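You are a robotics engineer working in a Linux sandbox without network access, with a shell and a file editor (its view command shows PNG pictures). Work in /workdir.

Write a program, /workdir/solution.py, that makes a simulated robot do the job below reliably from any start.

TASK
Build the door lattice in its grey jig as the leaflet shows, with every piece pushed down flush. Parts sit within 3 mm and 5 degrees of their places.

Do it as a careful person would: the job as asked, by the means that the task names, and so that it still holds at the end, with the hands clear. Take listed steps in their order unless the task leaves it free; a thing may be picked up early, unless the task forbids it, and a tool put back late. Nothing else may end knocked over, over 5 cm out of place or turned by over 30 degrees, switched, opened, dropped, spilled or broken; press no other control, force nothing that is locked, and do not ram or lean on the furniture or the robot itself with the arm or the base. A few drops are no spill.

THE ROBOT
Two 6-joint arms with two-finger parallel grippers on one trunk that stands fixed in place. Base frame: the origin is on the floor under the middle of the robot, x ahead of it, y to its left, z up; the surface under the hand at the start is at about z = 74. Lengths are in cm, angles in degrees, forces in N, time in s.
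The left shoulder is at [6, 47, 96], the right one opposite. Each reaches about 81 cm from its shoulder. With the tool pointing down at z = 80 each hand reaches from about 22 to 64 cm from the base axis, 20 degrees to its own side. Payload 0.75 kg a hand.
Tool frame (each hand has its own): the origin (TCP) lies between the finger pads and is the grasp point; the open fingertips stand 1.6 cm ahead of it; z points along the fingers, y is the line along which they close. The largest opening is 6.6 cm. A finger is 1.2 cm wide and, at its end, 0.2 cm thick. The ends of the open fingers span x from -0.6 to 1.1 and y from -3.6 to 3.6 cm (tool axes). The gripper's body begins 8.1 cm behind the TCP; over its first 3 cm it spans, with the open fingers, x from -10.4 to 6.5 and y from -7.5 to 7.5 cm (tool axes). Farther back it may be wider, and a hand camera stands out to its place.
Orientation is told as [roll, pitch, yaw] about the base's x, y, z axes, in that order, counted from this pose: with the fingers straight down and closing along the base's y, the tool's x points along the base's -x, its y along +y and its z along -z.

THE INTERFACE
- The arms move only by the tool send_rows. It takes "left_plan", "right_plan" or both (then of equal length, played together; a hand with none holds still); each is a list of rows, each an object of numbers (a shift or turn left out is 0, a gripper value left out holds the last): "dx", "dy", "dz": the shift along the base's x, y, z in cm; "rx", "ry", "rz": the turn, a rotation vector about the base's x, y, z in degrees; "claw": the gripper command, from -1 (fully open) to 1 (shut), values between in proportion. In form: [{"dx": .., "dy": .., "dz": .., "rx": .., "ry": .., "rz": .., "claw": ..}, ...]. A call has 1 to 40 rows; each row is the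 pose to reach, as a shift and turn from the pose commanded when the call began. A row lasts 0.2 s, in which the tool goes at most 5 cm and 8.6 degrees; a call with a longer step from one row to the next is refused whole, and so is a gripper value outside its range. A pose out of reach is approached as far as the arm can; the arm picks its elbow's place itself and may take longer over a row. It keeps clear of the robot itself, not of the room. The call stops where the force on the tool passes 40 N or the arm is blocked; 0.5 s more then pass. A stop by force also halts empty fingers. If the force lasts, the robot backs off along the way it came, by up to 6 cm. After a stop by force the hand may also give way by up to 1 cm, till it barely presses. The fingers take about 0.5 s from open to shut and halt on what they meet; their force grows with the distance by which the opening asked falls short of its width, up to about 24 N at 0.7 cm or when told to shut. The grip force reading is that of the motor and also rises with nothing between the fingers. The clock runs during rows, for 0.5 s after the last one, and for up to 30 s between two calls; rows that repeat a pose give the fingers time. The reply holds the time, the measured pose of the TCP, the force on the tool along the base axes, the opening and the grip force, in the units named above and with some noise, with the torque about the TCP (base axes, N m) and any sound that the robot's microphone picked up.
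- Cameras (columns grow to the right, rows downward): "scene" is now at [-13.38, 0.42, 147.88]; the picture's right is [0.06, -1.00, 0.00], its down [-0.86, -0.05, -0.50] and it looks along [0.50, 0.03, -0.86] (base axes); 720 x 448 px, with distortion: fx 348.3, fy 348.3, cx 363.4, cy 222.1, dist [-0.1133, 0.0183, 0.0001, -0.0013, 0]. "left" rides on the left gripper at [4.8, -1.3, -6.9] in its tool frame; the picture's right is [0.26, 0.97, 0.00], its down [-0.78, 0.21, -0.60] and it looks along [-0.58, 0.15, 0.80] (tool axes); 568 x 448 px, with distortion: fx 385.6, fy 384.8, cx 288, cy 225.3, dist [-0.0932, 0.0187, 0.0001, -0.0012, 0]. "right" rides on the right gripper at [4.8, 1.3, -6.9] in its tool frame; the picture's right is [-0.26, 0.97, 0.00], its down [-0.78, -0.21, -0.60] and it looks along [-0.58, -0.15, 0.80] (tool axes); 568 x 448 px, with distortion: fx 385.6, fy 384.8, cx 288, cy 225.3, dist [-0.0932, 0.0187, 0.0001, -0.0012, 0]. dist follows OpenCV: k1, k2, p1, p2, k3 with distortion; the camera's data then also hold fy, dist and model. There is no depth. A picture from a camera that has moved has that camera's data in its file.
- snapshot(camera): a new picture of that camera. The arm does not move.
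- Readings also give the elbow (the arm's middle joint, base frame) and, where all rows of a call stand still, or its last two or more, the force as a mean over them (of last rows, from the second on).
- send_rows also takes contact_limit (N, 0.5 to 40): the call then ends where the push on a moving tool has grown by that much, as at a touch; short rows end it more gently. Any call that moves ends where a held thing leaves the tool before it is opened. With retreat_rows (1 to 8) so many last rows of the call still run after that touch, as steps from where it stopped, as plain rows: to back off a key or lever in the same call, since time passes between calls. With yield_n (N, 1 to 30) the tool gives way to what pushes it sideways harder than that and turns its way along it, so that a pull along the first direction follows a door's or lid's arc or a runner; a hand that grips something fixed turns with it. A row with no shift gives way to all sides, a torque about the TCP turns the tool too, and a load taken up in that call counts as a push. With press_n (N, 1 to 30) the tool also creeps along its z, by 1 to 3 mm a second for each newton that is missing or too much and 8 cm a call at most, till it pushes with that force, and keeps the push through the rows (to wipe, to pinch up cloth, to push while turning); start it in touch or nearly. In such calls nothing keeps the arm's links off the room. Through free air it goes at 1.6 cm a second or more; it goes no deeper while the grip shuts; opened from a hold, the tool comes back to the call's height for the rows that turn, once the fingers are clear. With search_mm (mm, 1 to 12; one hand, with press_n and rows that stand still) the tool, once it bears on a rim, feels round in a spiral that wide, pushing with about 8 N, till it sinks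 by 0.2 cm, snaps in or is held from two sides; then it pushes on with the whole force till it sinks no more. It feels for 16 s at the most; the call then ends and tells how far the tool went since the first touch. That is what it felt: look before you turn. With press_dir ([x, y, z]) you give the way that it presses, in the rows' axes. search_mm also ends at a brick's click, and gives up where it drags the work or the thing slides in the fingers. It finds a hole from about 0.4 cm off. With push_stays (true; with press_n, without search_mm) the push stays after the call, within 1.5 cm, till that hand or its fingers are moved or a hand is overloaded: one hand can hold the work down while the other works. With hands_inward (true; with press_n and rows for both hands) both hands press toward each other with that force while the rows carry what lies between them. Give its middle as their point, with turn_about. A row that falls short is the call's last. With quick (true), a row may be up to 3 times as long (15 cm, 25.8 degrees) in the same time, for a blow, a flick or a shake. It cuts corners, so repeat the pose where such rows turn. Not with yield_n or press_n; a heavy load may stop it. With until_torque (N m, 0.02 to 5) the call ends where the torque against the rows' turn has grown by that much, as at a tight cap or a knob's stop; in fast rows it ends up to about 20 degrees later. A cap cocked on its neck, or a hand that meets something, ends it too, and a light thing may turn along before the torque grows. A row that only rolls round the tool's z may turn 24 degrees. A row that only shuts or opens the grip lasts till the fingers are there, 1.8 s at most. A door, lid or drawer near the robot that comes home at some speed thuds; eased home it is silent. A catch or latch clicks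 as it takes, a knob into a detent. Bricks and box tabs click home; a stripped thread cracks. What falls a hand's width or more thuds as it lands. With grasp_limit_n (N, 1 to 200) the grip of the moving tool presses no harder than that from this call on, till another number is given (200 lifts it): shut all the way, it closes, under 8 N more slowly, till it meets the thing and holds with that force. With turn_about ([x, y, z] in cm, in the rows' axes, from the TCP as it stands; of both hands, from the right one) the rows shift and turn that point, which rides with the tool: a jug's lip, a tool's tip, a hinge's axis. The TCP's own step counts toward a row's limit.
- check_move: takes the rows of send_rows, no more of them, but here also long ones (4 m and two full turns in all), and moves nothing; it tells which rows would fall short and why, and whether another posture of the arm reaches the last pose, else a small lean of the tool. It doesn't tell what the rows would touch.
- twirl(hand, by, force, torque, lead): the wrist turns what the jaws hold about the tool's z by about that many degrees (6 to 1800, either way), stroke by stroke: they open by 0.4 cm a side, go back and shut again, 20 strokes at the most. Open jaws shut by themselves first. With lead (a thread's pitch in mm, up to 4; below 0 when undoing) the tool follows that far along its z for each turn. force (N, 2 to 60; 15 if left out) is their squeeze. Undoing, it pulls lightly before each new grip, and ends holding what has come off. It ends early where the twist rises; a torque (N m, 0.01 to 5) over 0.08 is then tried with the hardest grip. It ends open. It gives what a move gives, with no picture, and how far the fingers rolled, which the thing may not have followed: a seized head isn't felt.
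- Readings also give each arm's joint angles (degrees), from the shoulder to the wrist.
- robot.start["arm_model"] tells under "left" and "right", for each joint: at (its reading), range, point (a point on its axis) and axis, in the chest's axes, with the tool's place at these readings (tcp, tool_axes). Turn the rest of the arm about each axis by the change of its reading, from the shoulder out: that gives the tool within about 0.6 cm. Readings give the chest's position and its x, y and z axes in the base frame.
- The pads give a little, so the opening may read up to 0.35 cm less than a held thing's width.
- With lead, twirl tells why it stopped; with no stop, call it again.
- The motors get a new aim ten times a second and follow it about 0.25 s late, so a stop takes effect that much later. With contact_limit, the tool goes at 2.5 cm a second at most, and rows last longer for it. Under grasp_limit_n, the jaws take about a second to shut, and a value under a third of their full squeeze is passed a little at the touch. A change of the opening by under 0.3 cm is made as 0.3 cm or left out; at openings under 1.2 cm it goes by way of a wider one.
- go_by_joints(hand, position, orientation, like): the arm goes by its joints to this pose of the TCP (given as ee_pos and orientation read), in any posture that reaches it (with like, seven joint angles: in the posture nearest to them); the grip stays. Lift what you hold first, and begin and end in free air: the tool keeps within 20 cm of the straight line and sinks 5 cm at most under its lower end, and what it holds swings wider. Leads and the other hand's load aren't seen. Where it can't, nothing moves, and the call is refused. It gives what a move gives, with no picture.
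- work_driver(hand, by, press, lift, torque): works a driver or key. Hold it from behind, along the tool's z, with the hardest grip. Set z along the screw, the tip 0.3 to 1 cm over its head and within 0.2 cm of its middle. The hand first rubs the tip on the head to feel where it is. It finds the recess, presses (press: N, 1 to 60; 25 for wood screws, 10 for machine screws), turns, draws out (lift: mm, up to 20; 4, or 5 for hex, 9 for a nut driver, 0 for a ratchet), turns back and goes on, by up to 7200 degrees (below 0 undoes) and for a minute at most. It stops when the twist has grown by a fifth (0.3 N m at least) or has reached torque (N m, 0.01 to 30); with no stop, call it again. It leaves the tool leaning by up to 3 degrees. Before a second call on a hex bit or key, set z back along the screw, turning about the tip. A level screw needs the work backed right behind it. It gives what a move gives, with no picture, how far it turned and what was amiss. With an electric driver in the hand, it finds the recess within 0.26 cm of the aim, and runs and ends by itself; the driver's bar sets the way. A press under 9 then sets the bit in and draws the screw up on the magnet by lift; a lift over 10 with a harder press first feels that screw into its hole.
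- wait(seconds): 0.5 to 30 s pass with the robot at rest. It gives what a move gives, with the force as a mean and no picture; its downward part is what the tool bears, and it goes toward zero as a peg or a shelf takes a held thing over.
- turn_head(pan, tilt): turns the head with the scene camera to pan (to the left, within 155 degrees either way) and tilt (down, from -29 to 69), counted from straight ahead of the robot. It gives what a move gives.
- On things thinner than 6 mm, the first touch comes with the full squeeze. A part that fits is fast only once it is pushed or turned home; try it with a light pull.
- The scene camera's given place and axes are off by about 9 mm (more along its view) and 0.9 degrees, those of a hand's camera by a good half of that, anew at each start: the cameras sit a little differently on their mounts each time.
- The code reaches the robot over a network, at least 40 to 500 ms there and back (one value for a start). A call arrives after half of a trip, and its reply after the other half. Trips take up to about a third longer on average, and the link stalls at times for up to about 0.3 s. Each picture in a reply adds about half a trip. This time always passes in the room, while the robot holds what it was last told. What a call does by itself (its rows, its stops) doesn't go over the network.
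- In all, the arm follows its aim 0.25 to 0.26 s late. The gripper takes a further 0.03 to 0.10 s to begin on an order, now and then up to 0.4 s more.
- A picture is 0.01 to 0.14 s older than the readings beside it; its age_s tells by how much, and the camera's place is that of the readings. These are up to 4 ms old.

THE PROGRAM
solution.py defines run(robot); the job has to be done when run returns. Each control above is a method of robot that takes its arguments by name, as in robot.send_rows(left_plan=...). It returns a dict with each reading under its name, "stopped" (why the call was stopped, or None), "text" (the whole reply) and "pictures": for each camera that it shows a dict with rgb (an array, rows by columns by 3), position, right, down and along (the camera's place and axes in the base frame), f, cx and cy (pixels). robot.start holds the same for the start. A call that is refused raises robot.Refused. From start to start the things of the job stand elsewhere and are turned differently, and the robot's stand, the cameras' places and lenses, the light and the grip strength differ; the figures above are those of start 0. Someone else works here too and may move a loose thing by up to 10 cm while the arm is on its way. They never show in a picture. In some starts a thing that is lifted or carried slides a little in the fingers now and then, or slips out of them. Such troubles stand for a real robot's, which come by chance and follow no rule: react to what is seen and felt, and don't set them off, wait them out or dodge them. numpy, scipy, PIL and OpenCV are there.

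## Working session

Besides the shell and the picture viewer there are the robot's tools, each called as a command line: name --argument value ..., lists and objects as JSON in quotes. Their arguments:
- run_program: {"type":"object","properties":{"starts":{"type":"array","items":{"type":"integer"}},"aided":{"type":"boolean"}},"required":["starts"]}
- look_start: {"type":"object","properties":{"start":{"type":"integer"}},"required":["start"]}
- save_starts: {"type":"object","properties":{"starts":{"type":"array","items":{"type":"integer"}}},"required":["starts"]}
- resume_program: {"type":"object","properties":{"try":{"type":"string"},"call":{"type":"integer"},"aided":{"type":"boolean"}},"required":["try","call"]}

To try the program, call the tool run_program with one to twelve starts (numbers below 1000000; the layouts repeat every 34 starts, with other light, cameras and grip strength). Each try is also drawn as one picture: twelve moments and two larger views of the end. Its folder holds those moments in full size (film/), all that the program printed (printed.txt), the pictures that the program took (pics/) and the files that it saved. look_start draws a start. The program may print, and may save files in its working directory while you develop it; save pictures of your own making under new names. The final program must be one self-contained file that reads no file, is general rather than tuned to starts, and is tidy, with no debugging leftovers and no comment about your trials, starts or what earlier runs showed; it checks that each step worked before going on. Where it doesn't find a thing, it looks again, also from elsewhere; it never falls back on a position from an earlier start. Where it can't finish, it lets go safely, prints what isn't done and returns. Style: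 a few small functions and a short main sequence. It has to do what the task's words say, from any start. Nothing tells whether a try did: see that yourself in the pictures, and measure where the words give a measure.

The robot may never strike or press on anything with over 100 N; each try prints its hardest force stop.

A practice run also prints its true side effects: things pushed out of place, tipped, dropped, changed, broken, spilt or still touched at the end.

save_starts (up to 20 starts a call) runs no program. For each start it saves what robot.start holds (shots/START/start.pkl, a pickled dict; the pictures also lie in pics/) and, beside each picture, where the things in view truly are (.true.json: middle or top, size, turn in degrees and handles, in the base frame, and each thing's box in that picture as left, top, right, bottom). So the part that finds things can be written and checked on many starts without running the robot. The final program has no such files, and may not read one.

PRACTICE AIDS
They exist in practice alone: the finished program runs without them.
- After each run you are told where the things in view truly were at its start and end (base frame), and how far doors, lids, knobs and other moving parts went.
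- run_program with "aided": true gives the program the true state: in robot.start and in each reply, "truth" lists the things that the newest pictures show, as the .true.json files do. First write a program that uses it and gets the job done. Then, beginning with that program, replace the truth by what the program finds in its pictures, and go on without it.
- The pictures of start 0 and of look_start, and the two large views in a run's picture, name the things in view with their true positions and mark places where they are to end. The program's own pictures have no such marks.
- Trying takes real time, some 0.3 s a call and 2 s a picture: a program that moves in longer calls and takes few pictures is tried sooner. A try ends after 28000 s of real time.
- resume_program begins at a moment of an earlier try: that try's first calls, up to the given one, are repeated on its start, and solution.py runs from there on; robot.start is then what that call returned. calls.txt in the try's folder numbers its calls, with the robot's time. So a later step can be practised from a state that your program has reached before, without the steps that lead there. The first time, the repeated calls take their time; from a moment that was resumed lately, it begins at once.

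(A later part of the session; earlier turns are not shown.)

```bash
cd /workdir && cat src/30_arm.py src/60_bench.py src/80_main.py
```

```text
# ------------------------------------------------------------------------------------ the arms

DOWN = np.diag([-1.0, 1.0, -1.0, 1.0])
UPPER_ARM, FOREARM, HAND = (5.955, 0, 30), 30.0, 19.98
FULL_OPENING = 6.6
ROW_KEYS = ('dx', 'dy', 'dz', 'rx', 'ry', 'rz')
MODEL_SPREAD = np.r_[[2.5] * 6, 0.03, 0.15, [0.5] * 2, [2.0] * 3, 0.15, 0.15, [0.08] * 3, [0.4] * 3]
SOFTNESS = np.array([0.18, 0.18, 0.18, 0.87, 0.57, 2.0])
LOWEST_AIM, HIGHEST_AIM = [-174, -100, 13, -174, 4, -174], [174, 69.9, 176, 174, 125, 174]


def hand_pose(tip, yaw=0.0, lean=0.0, cross=0.0):
    """The tool with its fingertips at tip, turned by yaw, leaning ahead by lean and to its left by cross."""
    return pose(*tip, rz=yaw) @ pose(rx=cross) @ pose(ry=-lean) @ DOWN @ pose(*-TIP)


def links(q):
    """Elbow, wrist and tool, seen from the shoulder, for the six joint angles."""
    elbow = pose(rz=q[0]) @ pose(ry=q[1]) @ pose(*UPPER_ARM, ry=q[2])
    wrist = elbow @ pose(z=FOREARM, rz=q[3])
    return elbow, wrist, wrist @ pose(ry=q[4]) @ pose(z=HAND, rz=q[5])


def joint_angles(tool):
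    """The joint angles for a tool pose seen from the shoulder; the arm is stretched if it is too far."""
    wrist = tool[:3, 3] - HAND * tool[:3, 2]
    upper, crank = norm(UPPER_ARM), np.arctan2(UPPER_ARM[0], UPPER_ARM[2])
    bend = np.arccos(np.clip((wrist @ wrist - upper ** 2 - FOREARM ** 2) / (2 * upper * FOREARM), -1, 1))
    tilt = np.arctan2(norm(wrist[:2]), wrist[2]) - np.arctan2(FOREARM * np.sin(bend), upper + FOREARM * np.cos(bend))
    waist, shoulder, elbow = heading(wrist), np.degrees(tilt - crank), np.degrees(bend + crank)
    M = inv(pose(rz=waist) @ pose(ry=shoulder + elbow)) @ tool
    return np.array([waist, shoulder, elbow, heading(M[:2, 2]), np.degrees(np.arccos(np.clip(M[2, 2], -1, 1))),
                     heading((-M[2, 0], M[2, 1]))])


def sag(q, softness):
    """How far shoulder, elbow and wrist give under the arm's own weight."""
    elbow, wrist, tool = links(q)
    hand = tool[:3, 3] - 9 * tool[:3, 2]
    out = pose(rz=q[0])[:3, 0]
    weight = np.cross(hand - wrist[:3, 3], (0, 0, -0.07))
    loads = (0.14 * wrist[:3, 3] @ out - 8, 0.11 * (wrist - elbow)[:3, 3] @ out - 3.3,
             weight @ wrist[:3, 2], weight @ wrist[:3, 1])
    return np.r_[0, softness * loads, 0]


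def droop_and_friction(q):
    """How far each joint hangs from its aim, and how much farther friction holds it back."""
    load = sag(q, np.ones(4))
    return ([0, 1.467, 0.615, 0.03, -0.05, -0.05] + load * [0, 0.166, 0.132, 0.87, 0.565, 0],
            [0.28, 0.83, 0.37, 0.12, 0.06, 0.23] + load * [0, 0.052, 0, 0, 0.2, 0])


def fingers(tool, opening, finger=FINGER_SHADE):
    return [(finger, tool @ pose(y=opening / 2)), (finger, tool @ pose(y=-opening / 2) @ np.diag([1, -1, 1, 1]))]


class Arm:
    """One arm. Its joint readings are off, so it learns from its camera where its hand truly is."""

    def __init__(self, robot, side):
        self.robot, self.side, self.sign = robot, side, 1 if side == 'left' else -1
        start = robot.start
        self.shoulder = np.add(start['chest position'], start['arm_model'][side]['point'][1]).round()
        self.note(start)
        self.aim, self.strain, self.stopped = self.q.copy(), np.zeros(6), False
        self.highest = np.array(HIGHEST_AIM)
        self.given_camera = inv(self.read_tool(self.q)) @ View(start['pictures'][side]).read
        self.camera = self.given_camera
        self.jig, self.model, self.sightings = np.eye(4), np.zeros(len(MODEL_SPREAD)), []

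    def note(self, reply):
        axes = Rotation.from_euler('xyz', reply[f'{self.side}_orientation'], degrees=True).as_matrix()
        self.q = joint_angles(frame(axes, reply[f'{self.side}_ee_pos'] - self.shoulder) @ DOWN)
        self.opening, self.posture = reply[f'{self.side}_grip_width'], list(reply[f'{self.side}_joint angles'])

    def read_tool(self, q):
        return pose(*self.shoulder) @ links(q)[2]

    def mount(self, model):
        """The shoulder in the jig's frame."""
        return inv(self.jig) @ pose(*self.shoulder + model[10:13], *model[13:15])

    def tool(self, q=None, model=None):
        """Where the tool truly is, now or at other joint readings."""
        q, model = self.q if q is None else q, self.model if model is None else model
        return self.mount(model) @ links(q + model[:6] + sag(q, model[6:10]))[2] @ pose(*model[15:])

    def joints(self, tool):
        """The joint readings at which the tool truly has this pose."""
        q = joint_angles(inv(self.mount(self.model)) @ tool @ inv(pose(*self.model[15:]))) - self.model[:6]
        return q - sag(q, self.model[6:10])

    def tip(self):
        return carry(self.tool(), TIP)

    def learn(self, view):
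        """Fits the arm's errors to all that its camera has seen, this view included."""
        def residuals(model):
            return np.concatenate([change(self.tool(q, model), tool) / ([0.03] * 3 + [0.08] * 3)
                                   for q, tool in self.sightings] + [model / MODEL_SPREAD])

        self.sightings.append((self.q, view.at @ inv(self.camera)))
        fit = least_squares(residuals, self.model, loss='soft_l1', f_scale=2, x_scale=MODEL_SPREAD, max_nfev=12)
        self.model = fit.x

    def snapshot(self):
        """A new picture of the hand's camera, placed where the arm believes it is."""
        view = View(self.robot.snapshot(camera=self.side)['pictures'][self.side])
        view.at = self.tool() @ self.camera
        view.shades = fingers(self.tool(), self.opening)
        return view

    def order(self, control, **arguments):
        try:
            reply = getattr(self.robot, control)(**arguments)
        except self.robot.Refused as refusal:
            raise Trouble(f'the {self.side} arm refused: {refusal}')
        self.note(reply)
        return reply

    def send(self, aims, opening=None, **options):
        """Plays rows of joint aims and notes where the arm got to."""
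        rows = [self.aim]
        for aim in np.clip(aims, LOWEST_AIM, self.highest):
            step = change(self.read_tool(rows[-1]), self.read_tool(aim))
            rows += list(np.linspace(rows[-1], aim, int(max(norm(step[:3]) / 4, norm(step[3:]) / 7.5)) + 2)[1:])
        for first in range(1, len(rows), 40):
            start, batch = self.read_tool(self.aim), rows[first:first + 40]
            plan = [dict(zip(ROW_KEYS, change(start, self.read_tool(q)).tolist())) for q in batch]
            if opening is not None:
                plan[0]['claw'] = float(np.clip(1 - 2 * opening / FULL_OPENING, -1, 1))
            reply = self.order('send_rows', **{f'{self.side}_plan': plan}, **options)
            self.aim = batch[-1]
            if reply['stopped'] or 'out of reach' in reply['text']:
                self.aim, self.strain, self.stopped = self.q, np.zeros(6), True
                raise Trouble(f'the {self.side} arm was stopped')

    def jump(self, tool):
        """Goes by the joints through free air; after it the aim is known exactly."""
        q = self.joints(tool)
        goal = self.read_tool(q)
        angles = Rotation.from_matrix((goal @ DOWN)[:3, :3]).as_euler('xyz', degrees=True)
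        self.order('go_by_joints', hand=self.side, position=goal[:3, 3].tolist(), orientation=angles.tolist(),
                   like=self.posture)
        self.aim, self.strain, self.stopped = q, np.zeros(6), False

    def recover(self):
        """After a stop, lifts the hand and makes sure of its aim again."""
        if self.stopped:
            self.move(self.above(7), pace=1)
            self.jump(self.tool())

    def inward(self, tool):
        return unit((self.mount(self.model) - tool)[:3, 3] * [1, 1, 0])

    def slack(self, q):
        """How many degrees the arm stays inside the range in which it moves well."""
        return min(self.highest[1] + 0.1 - q[1], (q[2] - 18) / 2, 165 - q[2], 120 - abs(q[3]),
                   (q[4] - 12) / 2, 120 - q[4], 168 - abs(q[5]))

    def in_reach(self, tool):
        """The pose, drawn toward the shoulder as far as it must be."""
        inward = self.inward(tool)
        for _ in range(80):
            q = self.joints(tool)
            if q[1] < self.highest[1] + 0.3 and q[2] > 16:
                break
            tool = pose(*0.2 * inward) @ tool
        return tool

    def path(self, start, goal, pace, rows=1):
        """Joint readings along a straight way of the fingertips, at about pace cm a row; the wrist rolls as it can."""
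        first, last = self.joints(start)[5], self.joints(goal)[5]
        start, goal = start @ pose(*TIP, rz=-first), goal @ pose(*TIP, rz=-last)
        step = change(start, goal)
        turn = norm(step[3:] + (last - first) * start[:3, 2])
        count = int(np.ceil(max(norm(step[:3]) / pace, turn / min(6, 4 * pace), rows)))
        return [self.joints(self.in_reach(changed(start, step * k) @ pose(rz=first + (last - first) * k) @ pose(*-TIP)))
                for k in np.arange(1, count + 1) / count]

    def led(self, way, forces=(0, 0, 0)):
        """Aims that run ahead of the joint readings in a way by as much as friction holds each joint back.

        With forces (N), they run farther ahead, so that the fingertips come to push like that."""
        droop, friction = droop_and_friction(self.q)
        aims, last = [], self.q
        lead = np.clip((self.aim - self.strain + droop - last) / friction, -1, 1)
        for q, self.strain in zip(way, np.broadcast_to(forces, (len(way), 3)) @ self.levers(way[-1]).T * SOFTNESS):
            droop, friction = droop_and_friction(q)
            lead, last = np.clip(lead + (q - last) / 0.04, -1, 1), q
            aims.append(q + lead * friction - droop + self.strain)
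        return aims

    def levers(self, q):
        """The torque on each joint for a force of 1 N at the fingertips, along each axis."""
        tips = [carry(self.tool(q + step), TIP) for step in np.r_[np.zeros((1, 6)), np.eye(6)] * np.degrees(0.001)]
        return 10 * (tips[1:] - tips[0])

    def move(self, *tools, pace=2.0, opening=None):
        """Moves through these poses, to within some millimetres."""
        way, start = [], self.tool()
        for tool in tools:
            way += self.path(start, tool, pace)
            start = tool
        self.send(self.led(way), opening)

    def above(self, level):
        """The tool straight above where it is, with its fingertips at least at a level."""
        return raised(self.tool(), max(level - self.tip()[2], 0))

    def grip(self, opening, rows=3, **options):
        self.send([self.aim] * rows, opening, **options)

    def settle(self, tool, within, tries=4):
        """Comes down on a pose in free air, and sets the fingertips right to within so much along the tool's axes.

        Gives the shift by which the arm has to aim off for that."""
        shift = np.zeros(3)
        for _ in range(tries):
            self.move(pose(*shift) @ raised(tool, 0.3), pose(*shift) @ tool, pace=0.15)
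            miss = self.tip() - carry(tool, TIP)
            print('      settle', miss)  # DEBUG
            if norm(miss @ tool[:3, :3] / within * [1, 1, 0.7]) < 1:
                break
            shift -= 0.5 * miss
        return shift

    def rest(self):
        """Takes the strain off the joints, so that they do not creep."""
        self.send([self.aim] * 2)

    def body(self):
        """The hand, as it hides things from the other cameras."""
        return fingers(self.tool(), self.opening) + [(PALM, self.tool())]


# ------------------------------------------------------------------------------------ the bench

SURE = 0.77
LOOKOUTS = [(14, -33), (-18, -28), (0, -35), (0, 0), (-20, 0), (0, -18), (0, 26), (-20, 24), (-5, -48)]


class Bench:
    """The two arms and what they know of the pieces."""

    def __init__(self, robot):
        self.robot, self.pieces = robot, kit()
        self.arms = [Arm(robot, 'left'), Arm(robot, 'right')]

    def things(self, but=None):
        return BENCH + [(piece.shape, piece.at) for piece in self.pieces if piece is not but and not piece.lost]

    def other(self, arm):
        return self.arms[arm is self.arms[0]]

    def park(self, arm):
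        """Takes a hand out of the way."""
        rest = hand_pose((-20, 36 * arm.sign, 18), -20 * arm.sign)
        arm.recover()
        if norm(change(arm.tool(), rest)[:3]) > 3:
            arm.move(arm.above(8), rest, pace=3)

    def clear(self):
        """Lets go of whatever the hands may hold, and takes them away."""
        for arm in sorted(self.arms, key=lambda arm: arm.tip()[2]):
            for _ in range(3):
                with suppress(Trouble):
                    arm.grip(min(arm.opening + 0.6, FULL_OPENING))
                    self.park(arm)
                    break

    def survey(self):
        """Finds the jig, and lets each arm learn its way about it."""
        for arm in self.arms:
            arm.jump(hand_pose((36, 38 * arm.sign, 96), -20 * arm.sign))
        for pan, tilt in ((0, 48), (-6, 42), (6, 54), (0, 36)):
            self.robot.turn_head(pan=pan, tilt=tilt)
            jig = find_jig(View(self.robot.snapshot(camera='scene')['pictures']['scene']), self.things())
            if jig is not None:
                break
        else:
            raise Trouble('the jig does not show')
        for arm in self.arms:
            arm.jig = jig
        for arm in self.arms:
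            calibrate(arm, self.things())
            find_end_stop(arm)
            self.park(arm)

    def watch(self, arm, point, distance=30, across=None):
        """Turns a free hand's camera on a point; if a direction is given, so that it does not look along it."""
        arm.recover()
        way = (point - arm.mount(arm.model)[:3, 3]) * [1, 1, 0]
        if across is not None:
            angle = (heading(way) - heading(across) + 90) % 180 - 90
            way = carry(pose(rz=np.copysign(max(35 - abs(angle), 0), angle)), way)
        back, height = norm(way) - np.clip(norm(way) - 0.83 * distance, 24, 56), 8 + 0.28 * distance
        tool = hand_pose((0, 0, 0), 0, np.clip(heading((height, back)) - 36, -20, 30))
        tool = pose(rz=heading(way) - heading((tool @ arm.camera)[:3, 2])) @ tool
        tool = pose(*point - back * unit(way) + (0, 0, height) - (tool @ arm.camera)[:3, 3]) @ tool
        if norm(change(arm.tool(), tool)[:3]) > 1.5 or arm.opening < 6:
            if arm.tip()[2] < 3:
                arm.move(arm.above(4), pace=1)
            arm.move(arm.above(5), tool, pace=3, opening=FULL_OPENING)

    def look(self, arm, piece):
        """A picture from a hand, with its camera placed by the other things that are known."""
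        arm.rest()
        view = arm.snapshot()
        shades = view.shades + self.other(arm).body()
        view.shades = shades + [(piece.shape, piece.at)]
        first = view.at  # DEBUG
        fit_camera(view, self.things(piece), (0.04,) * 3 + (0.1,) * 3, (3, 2))
        print('    look', arm.side, six(inv(first) @ view.at))  # DEBUG
        view.shades = shades
        return view

    def views(self, piece, point, distance=30):
        """Pictures of a point from both hands."""
        for arm in sorted(self.arms, key=lambda arm: norm(arm.tip() - point)):
            self.watch(arm, point, distance)
        return [self.look(arm, piece) for arm in self.arms]

    def could_lie(self, piece, at):
        """Whether the piece, in this pose, would rest on something and not be buried in the jig or another piece."""
        things, core = self.things(piece), carry(at, piece.core)
        buried = (inside(things[:1], core - (0, 0, piece.thickness(at) / 2 - 0.3), -0.1).any() or
                  inside(things[len(BENCH):], core, 0.1).mean() > 0.5)
        return inside(things, core - (0, 0, 0.4), 0.75).any() and not buried

    def measure(self, piece, views, guesses, spread, least=SURE):
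        """Looks for the piece near some guessed poses; gives the share of its edges that show, or 0 if too few do."""
        at, share = locate(views, self.things(piece), piece.shape, guesses, spread, partial(self.could_lie, piece))
        print('    measure', piece.name, round(share, 2), six(inv(guesses[0]) @ at), six(at))  # DEBUG
        keep(piece.name, views, self.things(piece) + [(piece.shape, at)])  # DEBUG
        if share <= least:
            return 0
        piece.at = at
        return share

    def confirm(self, piece, arm):
        """Makes sure, from close by, that the piece still lies where it did."""
        self.park(self.other(arm))
        self.watch(arm, piece.at[:3, 3], 24 if piece.is_bar else 18)
        guesses = [piece.at @ pose(rx=roll) for roll in ((0, 180) if piece.strayed and not piece.is_ring else (0,))]
        least = 0.45 if piece.strayed else 0.7
        piece.lost = not self.measure(piece, [self.look(arm, piece)], guesses, piece.spread(0.3, 0.2, 0.02), least)
        piece.strayed = False
        return not piece.lost

    def inspect(self, piece):
        """Sees how the piece sits in its place."""
        views = self.views(piece, piece.place[:3, 3])
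        guesses = [raised(piece.place, height) for height in (0, 0.45, 0.9, 1.35)] + [piece.at]
        piece.lost = not (self.measure(piece, views, guesses, piece.spread(0.2, 0.1, 0.35)) or
                          self.measure(piece, views, guesses, piece.spread(0.6, 0.5, 0.5)))
        if not piece.lost and piece.is_flush():
            piece.at = raised(piece.place, max(piece.misfit()[1].mean(), 0))

    def seek(self, piece, x, y):
        """Seeks the piece's colour around a point; gives the views, and the poses in which it may lie there."""
        for _ in range(2):
            views = self.views(piece, np.array([x, y, -0.5]))
            maps = [evidence(view, self.things(piece), piece.kind) for view in views]
            at, score = search_colour(views, maps, piece.core, pose(x, y, -0.5), np.array([8, 8, 1, 3, 4, 60]))
            print('    seek', piece.name, round(x, 1), round(y, 1), round(score, 2), six(at))  # DEBUG
            if score < 0.4:
                return views, []
            if norm(at[:2, 3] - (x, y)) < 5:
                break
            x, y = at[:2, 3]
        spots = [at] if self.could_lie(piece, at) else [at] + [view.slid(at, TABLE + 0.4) for view in views]
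        rolls = (0,) if piece.is_ring else range(0, 360, 90 if piece.is_bar else 45)
        return views, [spot @ pose(along, rx=roll)
                       for spot, roll, along in product(spots, rolls, (-1.5, 0, 1.5) if piece.is_bar else (0,))]

    def find(self, piece):
        """Looks for a piece where it was last known to be, then around there, then all over the mat."""
        last, spread = piece.at[:2, 3], piece.spread(0.6, 0.5, 0.5)
        below = pose(*last, -0.9, rz=heading(piece.at[:2, 0]))
        best = self.measure(piece, self.views(piece, below[:3, 3]), [below, piece.at], spread, 0.65)
        for x, y in [last, *LOOKOUTS] if best < SURE else ():
            views, guesses = self.seek(piece, x, y)
            if guesses:
                best = self.measure(piece, views, guesses, spread + (0, 0, 0, 6, 0, 0), best or 0.55) or best
            if best:
                break
        piece.lost, piece.strayed = not best, True
        if piece.lost:
            raise Trouble(f'{piece.name} is nowhere to be seen')


# ------------------------------------------------------------------------------------ the job

ATTEMPTS = 12


def mend(bench, piece):
    """Pushes a piece down again if it has risen, and puts it back if it has gone; gives whether it had to."""
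    print('RISEN', piece.name, piece.misfit())  # DEBUG
    bench.inspect(piece)
    amiss = piece.lost or not piece.is_flush()
    if amiss and not piece.lost:
        push_home(bench, piece)
    if piece.lost:
        install(bench, piece)
    return amiss


def look_over(bench, pieces):
    """Looks over pieces that were put in, and sees to those that no longer show flush; gives whether all were."""
    views = bench.views(bench.pieces[0], np.zeros(3), 38)
    doubtful = [piece for piece in pieces if not (
        bench.measure(piece, views, [piece.at, raised(piece.at, 0.45)], piece.spread(0.05, 0.05, 0.2), 0.55) and
        piece.is_flush(0.2))]
    return sum(mend(bench, piece) for piece in doubtful) == 0


def install(bench, piece):
    """Does whatever the piece needs next, as the pictures show it, till it sits flush."""
    jammed = False
    for attempt in range(ATTEMPTS):
        try:
            if attempt in (4, 8):
                look_over(bench, bench.pieces[:bench.pieces.index(piece)])
            if piece.lost:
                bench.find(piece)
            if piece.is_flush(0.28 if jammed else 0.17):
                return
            if piece.has_entered() and not jammed:
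                jammed = not push_home(bench, piece)
            else:
                jammed = False
                if piece is bench.pieces[4]:
                    line_up(bench)
                carry_piece(bench, piece)
        except Trouble as trouble:
            print(f'{piece.name}: {trouble}')
            piece.lost = True
            bench.clear()
    raise Trouble(f'{piece.name} does not go in')


def build(bench):
    try:
        for piece in bench.pieces:
            install(bench, piece)
            checkpoint(piece.name + ' done', bench)  # DEBUG
        for _ in range(3):
            with suppress(Trouble):
                if look_over(bench, bench.pieces):
                    break
            bench.clear()
    finally:
        bench.clear()


def run(robot):
    bench = Bench(robot)
    try:
        bench.survey()
        build(bench)
    except Trouble as trouble:
        print(f'Stopped: {trouble}.')
    left = [piece.name for piece in bench.pieces if piece.lost or not piece.is_flush(0.28)]
    print(f'Not flush in the jig: {", ".join(left)}.' if left else 'All pieces sit flush in the jig.')
```

```bash
cd /workdir && cat src/40_survey.py; cat dev/e12.py; cat dev/e20.py; cat dev/mk.py; cat dev/v5.py; ls runs | tail -30
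```

```text
# ------------------------------------------------------------------------------------ finding the bench

def find_jig(view, things):
    """The jig's pose in the base frame, from a picture of the scene camera; None if it does not show."""
    grid, table = 0.25, 74.0
    xs, ys = np.arange(15, 105, grid), np.arange(-70, 75, grid)
    top = view.from_above(xs, ys, table + 1.5)
    brightness = top.sum(2) + 1
    wood = np.clip(12 * (top[..., 0] - top[..., 2]) / brightness, -1, 1) * (brightness > 150)
    offsets = np.stack(np.meshgrid(np.arange(-24, 24, grid), np.arange(-36, 50, grid), [0], indexing='ij'), -1)[:, :, 0]
    best = []
    for yaw in np.arange(-15, 15.1, 1.5):
        x, y, _ = np.moveaxis(carry(pose(rz=-yaw), offsets), -1, 0)
        pattern = sum(weight * ((x > x0 - m) & (x < x1 + m) & (y > y0 - m) & (y < y1 + m))
                      for x0, x1, y0, y1 in TRAYS for weight, m in ((2, 0), (-1, 2.5)))
        _, score, _, (column, row) = cv2.minMaxLoc(cv2.matchTemplate(wood, pattern.astype(np.float32), cv2.TM_CCORR))
        best.append((score, xs[row] + 24, ys[column] + 36, yaw))
    _, x, y, yaw = max(best)
    view.at = inv(pose(x, y, table - TABLE, rz=yaw)) @ view.read
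    search_camera(view, things, [1, 1, 1.5, 0.3, 0.3, 1], blur=3)
    if fit_camera(view, things, (2,) * 6, (3, 2, 2)) < 0.5:
        return None
    jig, view.at = six(view.read @ inv(view.at)), view.read
    return view.slid(pose(*jig[:3], rz=jig[5]), table - TABLE)


def find_fingers(arm):
    """Finds where the hand's camera sits, from the fingertips in its picture."""
    backdrop = (Shape('jig', [box(-200, 200, -200, 200, 20, 21)]), np.eye(4))
    for opening in (FULL_OPENING, 5.5, 4.5, 6.0):
        arm.grip(opening)
        view = arm.snapshot()
        view.at, view.shades = arm.given_camera, fingers(np.eye(4), arm.opening, FINGER_ROOT)
        things = fingers(np.eye(4), arm.opening, FINGER_POINT) + [backdrop]
        for spread, blur in ((0.7, 25), (0.25, 6)):
            search_camera(view, things, [spread] * 3 + [0.01] * 3, blur)
        if fit_camera(view, things, [0.5] * 3 + [0.15] * 3, (16, 10, 6, 3, 2, 2)) > 0.74:
            arm.camera = view.at
            return arm.grip(FULL_OPENING)
    raise Trouble(f'the {arm.side} camera does not show its fingers')


SURVEY = [((-8, 8, 14), -35, 10, 0), ((-8, 4, 9), -10, 15, -10), ((2, 6, 7), -40, 38, 0), ((-2, 10, 7), -90, 25, 15),
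          ((-6, 2, 6), 0, 35, 0), ((-9, 8, 6), -70, 0, 0), ((-14, 14, 8), -20, 0, 0), ((-12, 24, 9), -50, 15, 0)]


def place_camera(arm, view, things):
    """Finds from the jig where a hand's camera truly is, searching from ever farther off; gives whether it does."""
    believed, spread = view.at, np.array([1.6] * 3 + [3.0] * 3)
    doubt, best = 0.5 ** min(len(arm.sightings), 2), (0.0, believed)
    for offset in np.random.default_rng(0).normal(size=(16, 6)) * np.linspace(0, spread, 16):
        view.at = believed @ pose(*offset)
        for k in (doubt, 0.4 * doubt, 0):
            view.shades = fingers(view.at @ inv(arm.camera), arm.opening)
            if k:
                search_camera(view, things, k * spread, max(12 * k, 2.5))
        best = max(best, (fit_camera(view, things, (1,) * 3 + (2,) * 3, (5, 3, 2)), view.at), key=lambda fit: fit[0])
        if best[0] > 0.82:
            break
    share, view.at = best
    print('  cal', arm.side, round(share, 2), six(inv(believed) @ view.at), offset)  # DEBUG
    return share > 0.65


def calibrate(arm, things):
    """Looks at the jig from a round of poses, and learns from that where the hand truly is."""
    for (x, y, z), yaw, lean, cross in 2 * SURVEY:
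        arm.move(hand_pose((x, y * arm.sign, z), yaw * arm.sign, lean, cross * arm.sign))
        if arm.camera is arm.given_camera:
            find_fingers(arm)
        view = arm.snapshot()
        if place_camera(arm, view, things):
            arm.learn(view)
        if len(arm.sightings) == len(SURVEY):
            break
    if len(arm.sightings) < 5:
        raise Trouble(f'the {arm.side} camera does not show the jig')


def find_end_stop(arm):
    """Finds, in free air over the jig, how far the shoulder goes down; its end stop is not quite where it reads."""
    q = np.array([-45 * arm.sign, 65, 24, 0, 32, 0], float)
    arm.move(arm.tool(q))
    for q[1] in np.linspace(65.7, arm.highest[1], 8):
        arm.send([q])
        if arm.q[1] < q[1] - 0.8:
            arm.highest[1] = arm.q[1] - 0.3
            break
    print('  end stop', arm.side, q[1], arm.q[1], arm.highest[1])  # DEBUG
def main(robot):
    job(robot)
    say(DBG[-1], 'calls', Spy.n, 'stops', sum('STOP' in l or 'SAYS' in l for l in DBG), [l for l in DBG if l.startswith(('RISEN', 'Stopped')) or ': ' in l[:10]])
def main(robot):
    b = restore(robot)
    for p in b.pieces[8:10]:
        install(b, p); checkpoint(p.name + ' done', b)
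    b.clear(); say('ok', Spy.n)
# mk.py experiment [run point]
import sys,glob,pickle,base64,zlib,py_compile
state=None
for run,point in zip(sys.argv[2::2],sys.argv[3::2]):
    L=pickle.load(open('/workdir/runs/'+run+'/log.pkl','rb')); raw=L[5][point]; n=pickle.loads(raw)['n']
    r=[m for m in L[1] if m['n']<=n][-1]['r']
    state=(state or [])+[(r['left_ee_pos']+r['right_ee_pos'],base64.b64encode(zlib.compress(raw)).decode())]; print('resume',run,'call',n)
s=''.join(open(f).read() for f in sorted(glob.glob('/workdir/src/[1-8]*.py')))+open('/workdir/dev/hook.py').read()+f'STATE = {state!r}\n'+open(sys.argv[1]).read()
open('/workdir/solution.py','w').write(s); py_compile.compile('/workdir/solution.py',doraise=True)
# v5.py runs : first insertions of strips, by hold
import sys,re,glob,numpy as np
from scipy.spatial.transform import Rotation as R
from collections import defaultdict
out=defaultdict(list)
for pat in sys.argv[2:]:
  for f in sorted(glob.glob(f'/workdir/runs/{pat}*/dbg.txt')):
    L=open(f).read().split('\n'); run=f.split('/')[-2]
    for i,l in enumerate(L):
        m=re.match(r'(strip [%s]) (left|right) \(0, ([\d.]+), \S+ (-?\d+), (\d+)\) \[ ?-?6.6'%sys.argv[1],l)
        if not m: continue
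        name=m[1]; ev=''; last=None; gripped=False
        for k in L[i+1:]:
            if re.match(r'(strip|bar|ring) \d (left|right)|POINT \w+ \d done',k) : 
                ev+=' ok' if k.startswith('POINT') else ' AGAIN'; break
            b=[np.array(x.split(),float) for x in re.findall(r'\[([^\]]*)\]',k)] if k.startswith(('    sight','    measure')) else None
            if k.startswith('      gripped'): gripped=True
            if k.startswith('      go'): last=float(k.split()[-1]); 
            if k.startswith('      go along'): ev+='~'
            if gripped and b and name in k and float(k.split()[3])>0.3:
                M=R.from_rotvec(b[1][3:],degrees=True).as_matrix(); ax=M[:,0]
                if k.startswith('    sight'): ref=ax
                s=np.sign(ax@ref); h=b[1][2]+0.1; d=4.185*ax[2]*s
                if h<2.2: ev+=f' {k.split()[0][0].upper()}{h+d:.1f}/{h-d:.1f}'
            if k.startswith('   push'): ev+=' P'
            if k.startswith('RISEN'): break
        out[name,m[2],float(m[3])].append(f'{run[:3]}_{run[9:]} l{m[5]}{ev[:90]}')
for k,v in sorted(out.items()):
    print(k,len(v)); [print('   ',x) for x in v]
059_start116
059_start117
059_start119
059_start136
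059_start137
059_start138
059_start139
059_start140
059_start141
059_start142
059_start143
059_start144
060_start105
060_start106
060_start116
060_start119
060_start139
060_start73
061_start116
061_start136
061_start141
061_start142
061_start145
061_start146
061_start147
061_start148
061_start149
061_start150
061_start151
061_start152
```

```bash
cd /workdir && python3 dev/v5.py 12345678 059 061 | head -230
```

```text
('strip 1', 'left', 2.2) 3
    059_119 l41~ S1.1/1.1 M1.0/1.0 P M1.1/-0.0 P M0.6/0.2 P M-0.0/0.2 P M0.0/-0.0 ok
    061_147 l44 AGAIN
    061_147 l47
('strip 1', 'right', 2.7) 22
    059_116 l44 S0.9/1.6 M0.1/1.5 P M-0.0/1.5 P M0.2/0.4 P M0.1/0.0 ok
    059_117 l47~ S1.1/1.4 M1.1/1.4 P M1.0/0.4 P M-0.0/0.5 P M0.1/-0.0 ok
    059_136 l47~ S1.1/1.6~ S1.2/1.4 M1.2/1.4 P M1.1/0.1 P M-0.0/0.3 P M0.1/-0.0 ok
    059_137 l47 S1.2/1.4 M1.2/1.4 P M1.1/0.4 P M0.5/0.6 P M0.5/-0.0 P M0.0/0.2 ok
    059_138 l47 S1.1/1.4 M1.1/1.4 P M-0.0/-0.0 ok
    059_139 l47 S1.2/1.6 M0.3/1.4 P M0.6/-0.0 P M-0.0/0.2 ok
    059_140 l47 S1.1/1.5 M1.1/1.4 P M1.0/0.3 P M-0.0/0.5 P M0.1/-0.0 ok
    059_141 l47 S1.2/1.5 M1.2/1.4 P M0.5/0.3 P M0.0/0.4 P M0.1/0.0 ok
    059_143 l47 S1.1/1.5 M0.1/1.0 P M0.3/0.0 P M-0.0/0.0 ok
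    059_144 l47 S1.2/1.4 M1.2/1.4 P M1.2/0.2 P M-0.0/0.5 P M0.1/0.0 ok
    061_116 l44 S1.2/1.4 M1.2/1.4 P M0.7/0.1 P M0.0/0.2 P M0.0/0.0 ok
    061_136 l47~ S1.2/1.4 M1.1/1.5 P M-0.0/0.0 ok
    061_141 l44~~ S1.2/1.4 M1.2/1.4 P M1.0/0.0 P M0.0/0.1 ok
    061_142 l47 S1.2/1.4 M1.2/1.4 P M1.3/-0.0 P M-0.0/0.3 P M-0.0/0.0 ok
    061_145 l47~~ S1.3/1.3 M1.3/1.4 P M-0.0/-0.0 ok
    061_146 l44 S1.1/1.5 M0.4/1.4 P M0.4/0.7 P M0.3/-0.0 P M-0.0/0.1 ok
    061_147 l47 S1.1/1.6 M0.1/1.5 P M-0.2/1.4 AGAIN
    061_148 l47 S1.0/1.4 M1.0/1.4 P M1.2/0.1 P M-0.1/0.5 P M0.1/-0.0 ok
    061_149 l47~ S1.2/1.4 M1.1/1.4 P M1.0/0.3 P M-0.0/0.5 P M0.1/0.0 ok
    061_150 l44~ S1.2/1.4 M1.2/1.4 P M0.3/-0.0 P M0.0/0.1 ok
    061_151 l47~ S0.9/1.7~~~~ S1.6/1.6 S1.2/1.5 M1.2/1.4 P M-0.0/-0.0 ok
    061_152 l47 S1.3/1.4 M1.2/1.5 P M0.0/0.0 ok
('strip 2', 'right', 2.2) 25
    059_116 l25~~~~ S1.3/1.5~~~~ S1.7/1.7 AGAIN
    059_116 l25 AGAIN
    059_116 l30~ S1.0/1.1 M1.0/1.0 P M0.0/0.0 ok
    059_117 l30~ S1.2/1.3 M1.2/1.2 P M1.1/0.1 P M0.0/0.0 ok
    059_119 l30~~~ S1.3/1.4 M1.3/1.3 P M0.7/0.2 P M0.0/0.1 ok
    059_136 l30~ S1.3/1.4 M1.3/1.4 P M0.8/0.1 P M-0.0/0.2 P M0.1/0.0 ok
    059_137 l30 S1.3/1.4 M1.3/1.3 P M0.0/0.0 ok
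    059_138 l30~ S1.2/1.2 M1.2/1.1 P M-0.0/0.0 ok
    059_139 l30 S1.3/1.4 M1.3/1.3 P M0.0/-0.0 ok
    059_140 l30~~ S1.2/1.3 M1.3/1.2 P M-0.0/0.0 ok
    059_141 l25~~~ S1.3/1.3 M1.2/1.3 P M1.1/0.4 P M0.1/0.5 P M0.2/0.0 P M0.0/0.1 ok
    059_143 l25~ S1.4/1.3 M1.4/1.3 P M0.0/0.9 P M0.1/0.0 ok
    059_144 l30~~~ S1.2/1.3 M1.3/1.2 P M0.0/-0.0 ok
    061_116 l25~ S1.3/1.3 M1.3/1.2 P M0.0/0.0 ok
    061_136 l30~ S1.2/1.2 M1.2/1.2 P M0.0/-0.0 ok
    061_141 l25 S1.2/1.2 M1.3/1.2 P M0.0/0.3 P M-0.0/-0.0 ok
    061_142 l30~ S1.3/1.3 M1.3/1.2 P M0.2/1.1 P M0.4/0.1 P M0.0/0.1 ok
    061_145 l30~~ S1.3/1.3 M1.3/1.3 P M0.2/1.1 AGAIN
    061_145 l34~ S0.9/0.9 M0.9/0.8 P M0.0/0.5 P M0.1/0.0 ok
    061_146 l25 S1.2/1.3 M1.2/1.3 P M0.0/0.0 ok
    061_148 l30~ S1.3/1.3 M1.2/1.4 P M0.0/0.1 ok
    061_149 l25~~ S1.3/1.3 M1.2/1.2 P M0.0/0.3 P M0.0/0.0 ok
    061_150 l25~~ S1.2/1.3 M1.3/1.2 P M0.0/0.1 ok
    061_151 l30~ S1.3/1.4 M1.3/1.3 P M1.4/0.2 P M-0.0/0.6 P M0.0/-0.0 ok
    061_152 l25~~~ S1.3/1.3 M1.3/1.2 P M0.2/1.4 P M0.4/0.0 P M0.0/0.1 ok
('strip 3', 'left', 1.0) 22
    059_116 l10~ S1.1/1.4 M1.1/1.4 P M0.0/0.0 ok
    059_117 l10~ S1.0/1.4 M1.0/1.4 P M0.3/-0.0 P M0.0/0.1 ok
    059_119 l10~ S1.2/1.2 M1.2/1.2 P M1.2/0.2 P M-0.0/-0.0 ok
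    059_136 l10~ S1.3/1.2 M1.3/1.1 P M0.1/1.3 P M-0.0/-0.0 ok
    059_137 l10~ S1.3/1.3 M1.3/1.3 P M-0.0/0.2 P M0.0/-0.0 ok
    059_138 l10~ S1.3/1.1 M1.4/1.0 P M-0.0/1.4 P M0.3/-0.0 P M-0.0/0.1 ok
    059_139 l10~~~ S1.4/1.2 M1.4/1.2 P M0.0/-0.0 ok
    059_140 l10~~~~ S1.5/1.3 M1.5/0.2 P M-0.0/0.1 ok
    059_141 l10~~ S1.4/1.2 M1.4/1.2 P M0.2/1.2 P M0.5/-0.0 P M0.0/0.1 ok
    059_143 l10~~ S1.2/1.2 M1.3/1.2 P M0.0/-0.0 ok
    059_144 l10~ S1.3/1.3 M1.3/1.3 P M0.0/-0.0 ok
    061_116 l10 S0.7/1.7 M-0.0/1.6 P M-0.0/1.5 P M-0.0/1.5 P M0.0/0.0 ok
    061_136 l10~~~~ S1.6/1.5~ S1.3/1.4 M1.3/1.4 P M0.0/-0.0 ok
    061_141 l10~~ S1.2/1.4 M1.2/1.4 P M0.2/-0.0 P M0.0/0.1 ok
    061_142 l10~~~ S1.2/1.2 M1.2/1.2 P M0.0/-0.0 ok
    061_145 l10~~~~ S1.2/1.3 M1.3/1.3 P M-0.0/-0.0 ok
    061_146 l10 S1.4/1.2 M1.4/1.2 P M0.5/1.2 P M0.6/-0.0 P M0.0/0.2 ok
    061_148 l10~~~~ S1.3/1.2 M1.3/1.2 P M0.0/0.0 ok
    061_149 l10~~~~ S1.3/1.3 M1.3/1.3 P M-0.0/1.0 P M0.0/-0.0 ok
    061_150 l10 S1.2/1.6~~~~ S1.2/1.3 M1.2/1.2 P M0.0/-0.0 ok
    061_151 l10 S1.0/1.5 M1.0/1.4 P M0.2/-0.0 P M0.0/0.0 ok
    061_152 l10 S1.3/1.2 M1.4/1.2 P M0.1/1.3 P M0.4/0.0 P M0.0/0.1 ok
('strip 4', 'right', 1.0) 22
    059_116 l0~~ S1.1/1.2 M1.1/1.3 P M0.0/-0.0 ok
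    059_117 l0~ S1.2/1.4 M1.2/1.4 P M0.1/-0.0 ok
    059_119 l0~~~~ S1.4/1.2 M1.4/1.3 P M-0.0/0.0 ok
    059_136 l0 S1.3/1.2 M1.3/1.2 P M0.1/1.2 P M0.3/-0.0 P M0.0/0.1 ok
    059_137 l0~~~~ S1.5/1.2 M1.4/1.2 P M-0.0/-0.0 ok
    059_138 l0~~ S1.3/1.2 M1.3/1.3 P M0.1/-0.0 ok
    059_139 l0 S1.1/1.3 M1.1/1.3 P M0.0/-0.0 ok
    059_140 l0~ S1.3/1.3 M1.3/1.3 P M0.1/1.2 P M0.1/-0.0 ok
    059_141 l0~ S1.2/1.2 M1.2/1.2 P M-0.0/-0.0 ok
    059_143 l0~~ S1.1/1.2 M1.1/1.2 P M0.2/-0.0 P M-0.0/0.0 ok
    059_144 l0~ S1.1/1.3 M1.1/1.4 P M-0.0/0.0 ok
    061_116 l0~~~~ S1.3/1.3 M1.2/1.2 P M0.0/0.0 ok
    061_136 l0~ S1.3/1.2 M1.3/1.2 P M0.3/0.8 P M0.2/-0.0 P M-0.0/-0.0 ok
    061_141 l0 S1.1/1.2 M1.0/1.3 P M-0.0/-0.0 ok
    061_142 l0 S1.2/1.4 M1.2/1.4 P M-0.0/-0.0 ok
    061_145 l0~ S1.2/1.2 M1.3/1.2 P M0.0/0.0 ok
    061_146 l0~~~ S1.3/1.4 M1.2/1.4 P M0.0/-0.0 ok
    061_148 l0~~ S1.2/1.3 M1.2/1.2 P M-0.0/-0.0 ok
    061_149 l0 S1.3/1.3 M1.3/1.3 P M-0.0/0.2 ok
    061_150 l0~~ S1.2/1.3 M1.2/1.3 P M0.0/-0.0 ok
    061_151 l0~~~~ S1.4/1.3 M1.4/1.3 P M-0.0/0.0 ok
    061_152 l0~ S1.2/1.1 M1.2/1.1 P M0.0/0.0 ok
('strip 5', 'left', 2.0) 5
    059_116 l34~ S1.1/1.5 M1.1/1.5 M1.0/1.5 M1.1/1.5 M1.1/1.5 M1.1/1.5 M1.1/1.5 AGAIN
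    059_116 l38 S1.0/1.7 M0.6/1.3 M0.6/1.3 M0.6/1.3 M0.6/1.3 M0.6/1.3 M0.6/1.3 AGAIN
    059_141 l34~~~~ S1.3/1.5 M1.4/1.6 AGAIN
    061_116 l30~ S1.3/1.3 M1.3/1.3 P M0.1/0.0 ok
    061_150 l30~ S1.3/1.3 M1.2/1.4 P M0.0/0.1 ok
('strip 5', 'left', 2.7) 25
    059_116 l34~ S1.1/1.5 M1.1/1.5 M1.1/1.5 M1.1/1.5 M1.1/1.5 M1.1/1.5 M1.1/1.5 AGAIN
    059_116 l34 S0.9/1.1 M0.8/1.0 P M0.1/0.1 ok
    059_117 l30~~~ S1.3/1.5 M1.3/1.5 P M0.0/0.0 ok
    059_119 l34~ S1.2/1.4 M1.2/1.4 P M0.0/-0.0 ok
    059_136 l30~~~ S1.3/1.3 M1.3/1.3 P M-0.0/-0.0 ok
    059_137 l30~ S1.2/1.5 M1.2/1.5 P M0.0/0.0 ok
    059_138 l30~~~ S1.3/1.4 M1.2/1.4 P M0.0/0.0 ok
    059_139 l34~ S1.2/1.4 M1.1/1.4 P M0.0/0.0 ok
    059_140 l30~~~ S1.0/1.5 M1.0/1.5 P M0.6/0.1 P M0.0/0.3 P M0.1/0.0 ok
    059_141 l30~~~~ S1.3/1.6~~~~ S1.4/1.6~~~~ S1.4/1.7 AGAIN
    059_141 l30 AGAIN
    059_141 l34~ S1.1/1.8 M1.0/1.8 P M0.2/0.0 P M0.1/0.1 ok
    059_143 l30~~ S1.0/1.6 M1.0/1.6 P M0.2/0.0 ok
    059_144 l30~~ S1.2/1.4 M1.2/1.4 P M0.0/0.0 ok
    061_116 l30 S1.2/1.7 AGAIN
    061_136 l30~~ S1.3/1.4 M1.3/1.4 P M-0.0/-0.0 ok
    061_141 l30~~~~ S1.3/1.5 M1.2/1.6 P M0.1/1.5 P M0.1/0.0 ok
    061_142 l30~~ S1.2/1.5 M1.2/1.5 P M0.0/0.0 ok
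    061_145 l30~ S1.2/1.6 M1.1/1.6 P M0.2/1.5 P M0.2/1.5 P M0.1/-0.0 ok
    061_146 l30~~~ S1.0/1.9 AGAIN
    061_146 l30~~~~ M0.7/-1.3 AGAIN
    061_148 l30~~ S1.3/1.5 M1.2/1.5 P M-0.0/-0.0 ok
    061_149 l30 S1.2/1.4 M1.1/1.5 P M-0.0/1.6 P M-0.0/1.3 P M0.0/-0.0 ok
    061_151 l30 S1.1/1.5 M1.1/1.4 P M0.0/-0.0 ok
    061_152 l30~~ S1.2/1.4 M1.2/1.4 P M0.0/1.5 P M0.0/0.0 ok
('strip 6', 'right', 0.0) 1
    061_141 l25~~~ S1.3/1.3 M1.3/1.2 P M0.0/-0.0 ok
('strip 6', 'right', 1.4) 15
    059_117 l25~~~ S0.7/1.5 M0.7/1.6 P M0.0/-0.0 ok
    059_119 l25~~~~ S1.2/1.5 M1.2/1.5 P M0.1/1.5 P M0.3/-0.0 P M0.0/0.0 ok
    059_136 l25~~~~ S1.1/1.6 M1.0/1.6 P M1.0/0.2 P M0.0/0.2 P M0.0/0.0 ok
    059_137 l25~~ S0.9/1.5 M1.0/1.5 P M1.2/0.2 P M-0.0/0.5 P M0.0/0.0 ok
    059_138 l25~~~ S1.1/1.5 M1.1/1.5 P M0.4/-0.0 P M0.0/0.1 ok
    059_139 l25~~~ S1.0/1.5 M1.0/1.5 P M1.1/0.2 P M-0.0/0.4 P M0.1/-0.0 ok
    059_140 l25~~~ S1.2/1.4 M1.2/1.4 P M0.0/0.0 ok
    059_143 l25~~~~ S1.1/1.5 M1.1/1.5 P M1.4/0.1 P M0.0/0.5 P M0.2/-0.0 P M0.0/0.1 ok
    059_144 l25~~ S1.2/1.5 M1.2/1.5 P M0.1/1.5 P M0.5/-0.0 P M-0.0/0.1 ok
    061_136 l25 S1.2/1.2~ S1.2/1.3 M1.2/1.3 P M0.8/0.5 P M-0.0/0.8 P M0.3/-0.0 P M0.0/0.0 ok
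    061_142 l25~~~~ S1.2/1.5 M1.1/1.6 P M0.4/1.5 P M0.4/0.0 P M0.0/0.0 ok
    061_145 l25~~~~ S1.0/1.5 M1.0/1.5 P M1.3/0.3 P M0.0/1.1 P M0.2/0.0 P M0.0/0.1 ok
    061_148 l25~~ S1.2/1.4 M1.3/1.4 P M-0.0/0.0 ok
    061_149 l25~~~~ S1.1/1.6 M1.1/1.6 P M0.3/1.5 P M0.0/0.0 ok
    061_151 l25 S1.0/1.4 M1.1/1.4 P M0.1/0.0 ok
('strip 6', 'right', 2.0) 5
    059_116 l20 S0.8/1.5 M0.7/1.6 P M0.0/0.0 ok
    059_141 l20~~ S0.9/1.4 M0.8/1.4 P M0.2/0.0 P M-0.0/0.1 ok
    061_116 l20~ S1.2/1.2 M1.2/1.3 P M0.0/0.0 ok
    061_150 l20~~ S0.9/1.4 M0.8/1.5 P M1.1/0.2 P M-0.0/0.6 P M0.2/-0.0 P M0.1/0.0 ok
    061_152 l20~ S1.1/1.6 S1.2/1.2 M1.2/1.3 P M0.0/0.0 ok
('strip 7', 'right', 0.0) 20
    059_116 l20~~~~ S1.7/1.4~~~~ S1.7/2.1~~~~ S1.6/1.2 M1.6/0.8 P M1.5/0.4 P M-0.1/0.7 P M0.0/0.0 ok
    059_117 l25~~~~ S1.3/1.3 M1.3/1.3 P M0.1/0.1 ok
    059_136 l25~~~ S1.5/1.4~~~~ S1.4/1.3 AGAIN
    059_136 l25 AGAIN
    059_137 l25 S1.3/1.2 M1.3/1.2 P M-0.0/-0.0 ok
    059_138 l25~~~~ S1.3/1.2 M1.3/1.2 P M0.0/0.1 ok
    059_139 l25 S1.3/1.3 M1.3/1.3 P M0.0/0.0 ok
    059_140 l25~~~~ S1.5/1.3~~~~ S1.5/1.4 M1.6/1.3 AGAIN
    059_140 l25~~~~ S1.2/1.5 M1.2/1.5 P M0.5/1.5 AGAIN
    059_143 l25~~~ S1.2/1.1 M1.2/1.1 P M0.0/0.0 ok
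    059_144 l25~~~~ S1.7/1.3 S1.8/0.8~~~~ S1.6/1.7 AGAIN
    061_116 l20 AGAIN
    061_116 l20~~~~ S1.3/1.3 M1.4/1.2 P M0.0/0.2 P M0.1/0.0 ok
    061_136 l25~ S1.3/1.2 M1.3/1.2 P M0.0/-0.0 ok
    061_142 l25~~~ S1.2/1.3 M1.2/1.2 P M0.0/0.1 ok
    061_145 l25~~~~ S1.3/1.2 M1.3/1.3 P M0.0/0.0 ok
    061_148 l25~~~~ S1.4/1.3 M1.3/1.3 P M0.0/0.0 ok
    061_149 l25~~~~ S1.3/1.4 M1.3/1.5 P M0.0/0.0 ok
    061_151 l25~~~ S1.3/1.2 M1.3/1.3 P M0.0/0.0 ok
    061_152 l25~~~~ S1.4/1.3 M1.5/1.4 P M0.0/0.1 ok
('strip 7', 'right', 1.4) 5
    059_140 l20 S0.4/1.5 M0.4/1.5 P M1.0/-0.0 P M-0.0/0.5 P M0.1/0.0 ok
    059_141 l20~~~~ S1.3/1.3 M1.2/1.3 P M0.2/0.1 ok
    059_144 l20~ S1.1/1.4 M1.1/1.4 P M0.0/0.0 ok
    061_141 l20~~ S1.2/1.3 M1.2/1.3 P M0.0/0.0 ok
    061_150 l20 S1.2/1.4 M1.2/1.4 P M0.1/0.1 ok
('strip 7', 'right', 2.0) 1
    059_119 l20 S1.2/1.3 M1.3/1.3 P M-0.0/0.0 ok
('strip 8', 'right', 0.0) 20
    059_116 l0 S1.1/1.2 M1.1/1.3 P M0.0/0.0 ok
    059_117 l0~~~ S1.1/1.3~~~~ S1.3/1.6~~~ S1.2/1.3 M1.2/1.4 P M0.0/0.1 ok
    059_119 l10~~~~ S1.1/1.4 M1.0/1.5 P M0.9/0.1 P M-0.0/0.1 ok
    059_137 l0~~ S1.3/1.3 M1.3/1.4 P M0.0/-0.0 ok
    059_138 l0~~~~ S1.1/1.3 M1.2/1.3 P M0.0/0.1 ok
    059_139 l0~~~~ S1.1/1.5 M1.2/1.5 P M0.4/1.0 P M0.0/-0.0 ok
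    059_140 l0~~~~ S1.2/1.4 M1.3/1.5 P M0.0/0.0 ok
    059_141 l0~~~~ S1.5/1.4 M1.4/1.5 P M0.0/0.0 ok
    059_143 l0~~~~ S1.2/1.4 M1.2/1.5 P M0.0/0.0 ok
    059_144 l0 S1.1/1.0 M1.2/1.1 P M0.0/0.0 ok
    061_116 l0~~ S1.2/1.2 M1.2/1.3 P M0.0/0.0 ok
    061_136 l0~~ S1.2/1.2 S1.1/1.2 M1.1/1.5 P M0.0/-0.0 ok
    061_141 l0~~~~ S1.3/1.2 M1.3/1.3 P M-0.0/0.0 ok
    061_142 l10~~~~ S1.5/1.2 M1.5/1.3 P M1.3/0.2 AGAIN
    061_145 l0~~~~ S1.3/1.4 M1.3/1.4 P M0.4/1.3 P M0.9/0.1 P M0.0/0.4 P M0.2/0.0 P M0.0/0.0 ok
    061_148 l0~~ S1.3/1.3 M1.2/1.4 P M-0.0/0.0 ok
    061_149 l0~~~~ S1.2/1.3 M1.3/1.4 P M0.0/0.0 ok
    061_150 l0~~~ S1.2/1.3 M1.3/1.4 P M0.0/0.0 ok
    061_151 l0~~ S1.1/1.2 M1.2/1.3 P M0.0/0.0 ok
    061_152 l0~~~ S1.0/1.4 M1.2/1.4 P M0.0/0.0 ok
('strip 8', 'right', 1.4) 1
    061_142 l0 S1.1/1.0 M1.0/0.9 P M0.0/0.0
```

```bash
cd /workdir && python3 dev/k3.py 061_start146 'strip 5' 90 170; echo ------; python3 dev/k3.py 061_start147 'strip 1' 70 170
```

```text
== 061_start146 strip 5
right (0, 0.0, 0.0, 180, 10) ->-20.,0. c8.2: M99 0.92(4.3,-17.6,-1.00 y0 p-0 r-0) g0.42 S100 0.86(-20.0,-0.0,2.89 y-90 p-0 r-0)
left (0, 2.7, 0.0, 180, 30) ->6.6,6.6 c3.9: M101 0.99(-20.0,0.1,-1.30 y-90 p-0 r0) g0.39 S102 0.88(7.1,7.0,2.76 y135 p-0 r-1) S103 0.92(6.5,6.7,1.37 y135 p-6 r-0) !!SAYS 
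left (0, 2.7, 0.0, 180, 30) ->6.6,6.6 c4.5: M105 1.0(-19.8,0.0,-1.30 y135 p0 r0) g0.39 S106 0.79(6.6,7.0,2.66 y135 p-0 r-0) S107 0.71(6.4,6.6,2.16 y135 p-8 r-0) S108 0.69
right (0, 0.0, 0.0, 0, 0) ->-20.,0. c7.9: M111 0.39(-21.3,-9.2,-0.34 y-6 p-14 r175) M112 0.47(10.2,-0.0,-0.10 y90 p0 r-1) M113 0.1(3.3,0.0,-0.33 y90 p-0 r-0) M114 0.1(-3.
------
== 061_start147 strip 1
right (0, 2.7, 0.0, 180, 47) ->6.6,6.6 c9.5: M60 0.95(-7.7,-17.6,-1.00 y-0 p0 r0) g0.4 S61 0.86(6.6,6.7,3.13 y-135 p-1 r0) S62 0.88(6.6,6.7,1.27 y-135 p-3 r0) M63 0.98(6.
left (0, 2.2, -0.3, -90, 44) ->6.6,6.6 c15.2: M65 0.46(6.8,6.5,0.56 y42 p11 r5) M66 0.8(6.8,6.5,0.55 y42 p11 r7)
left (0, 2.2, -0.3, -90, 47) ->6.6,6.6 c15.2: M67 0.51(6.8,6.5,0.56 y42 p11 r7) TH0.65 -0.01 -0.01 -0.01 g0.0 T: is not in the fingers M69 0.93(10.2,-0.0,-0.13 y90 p0 r0)
```

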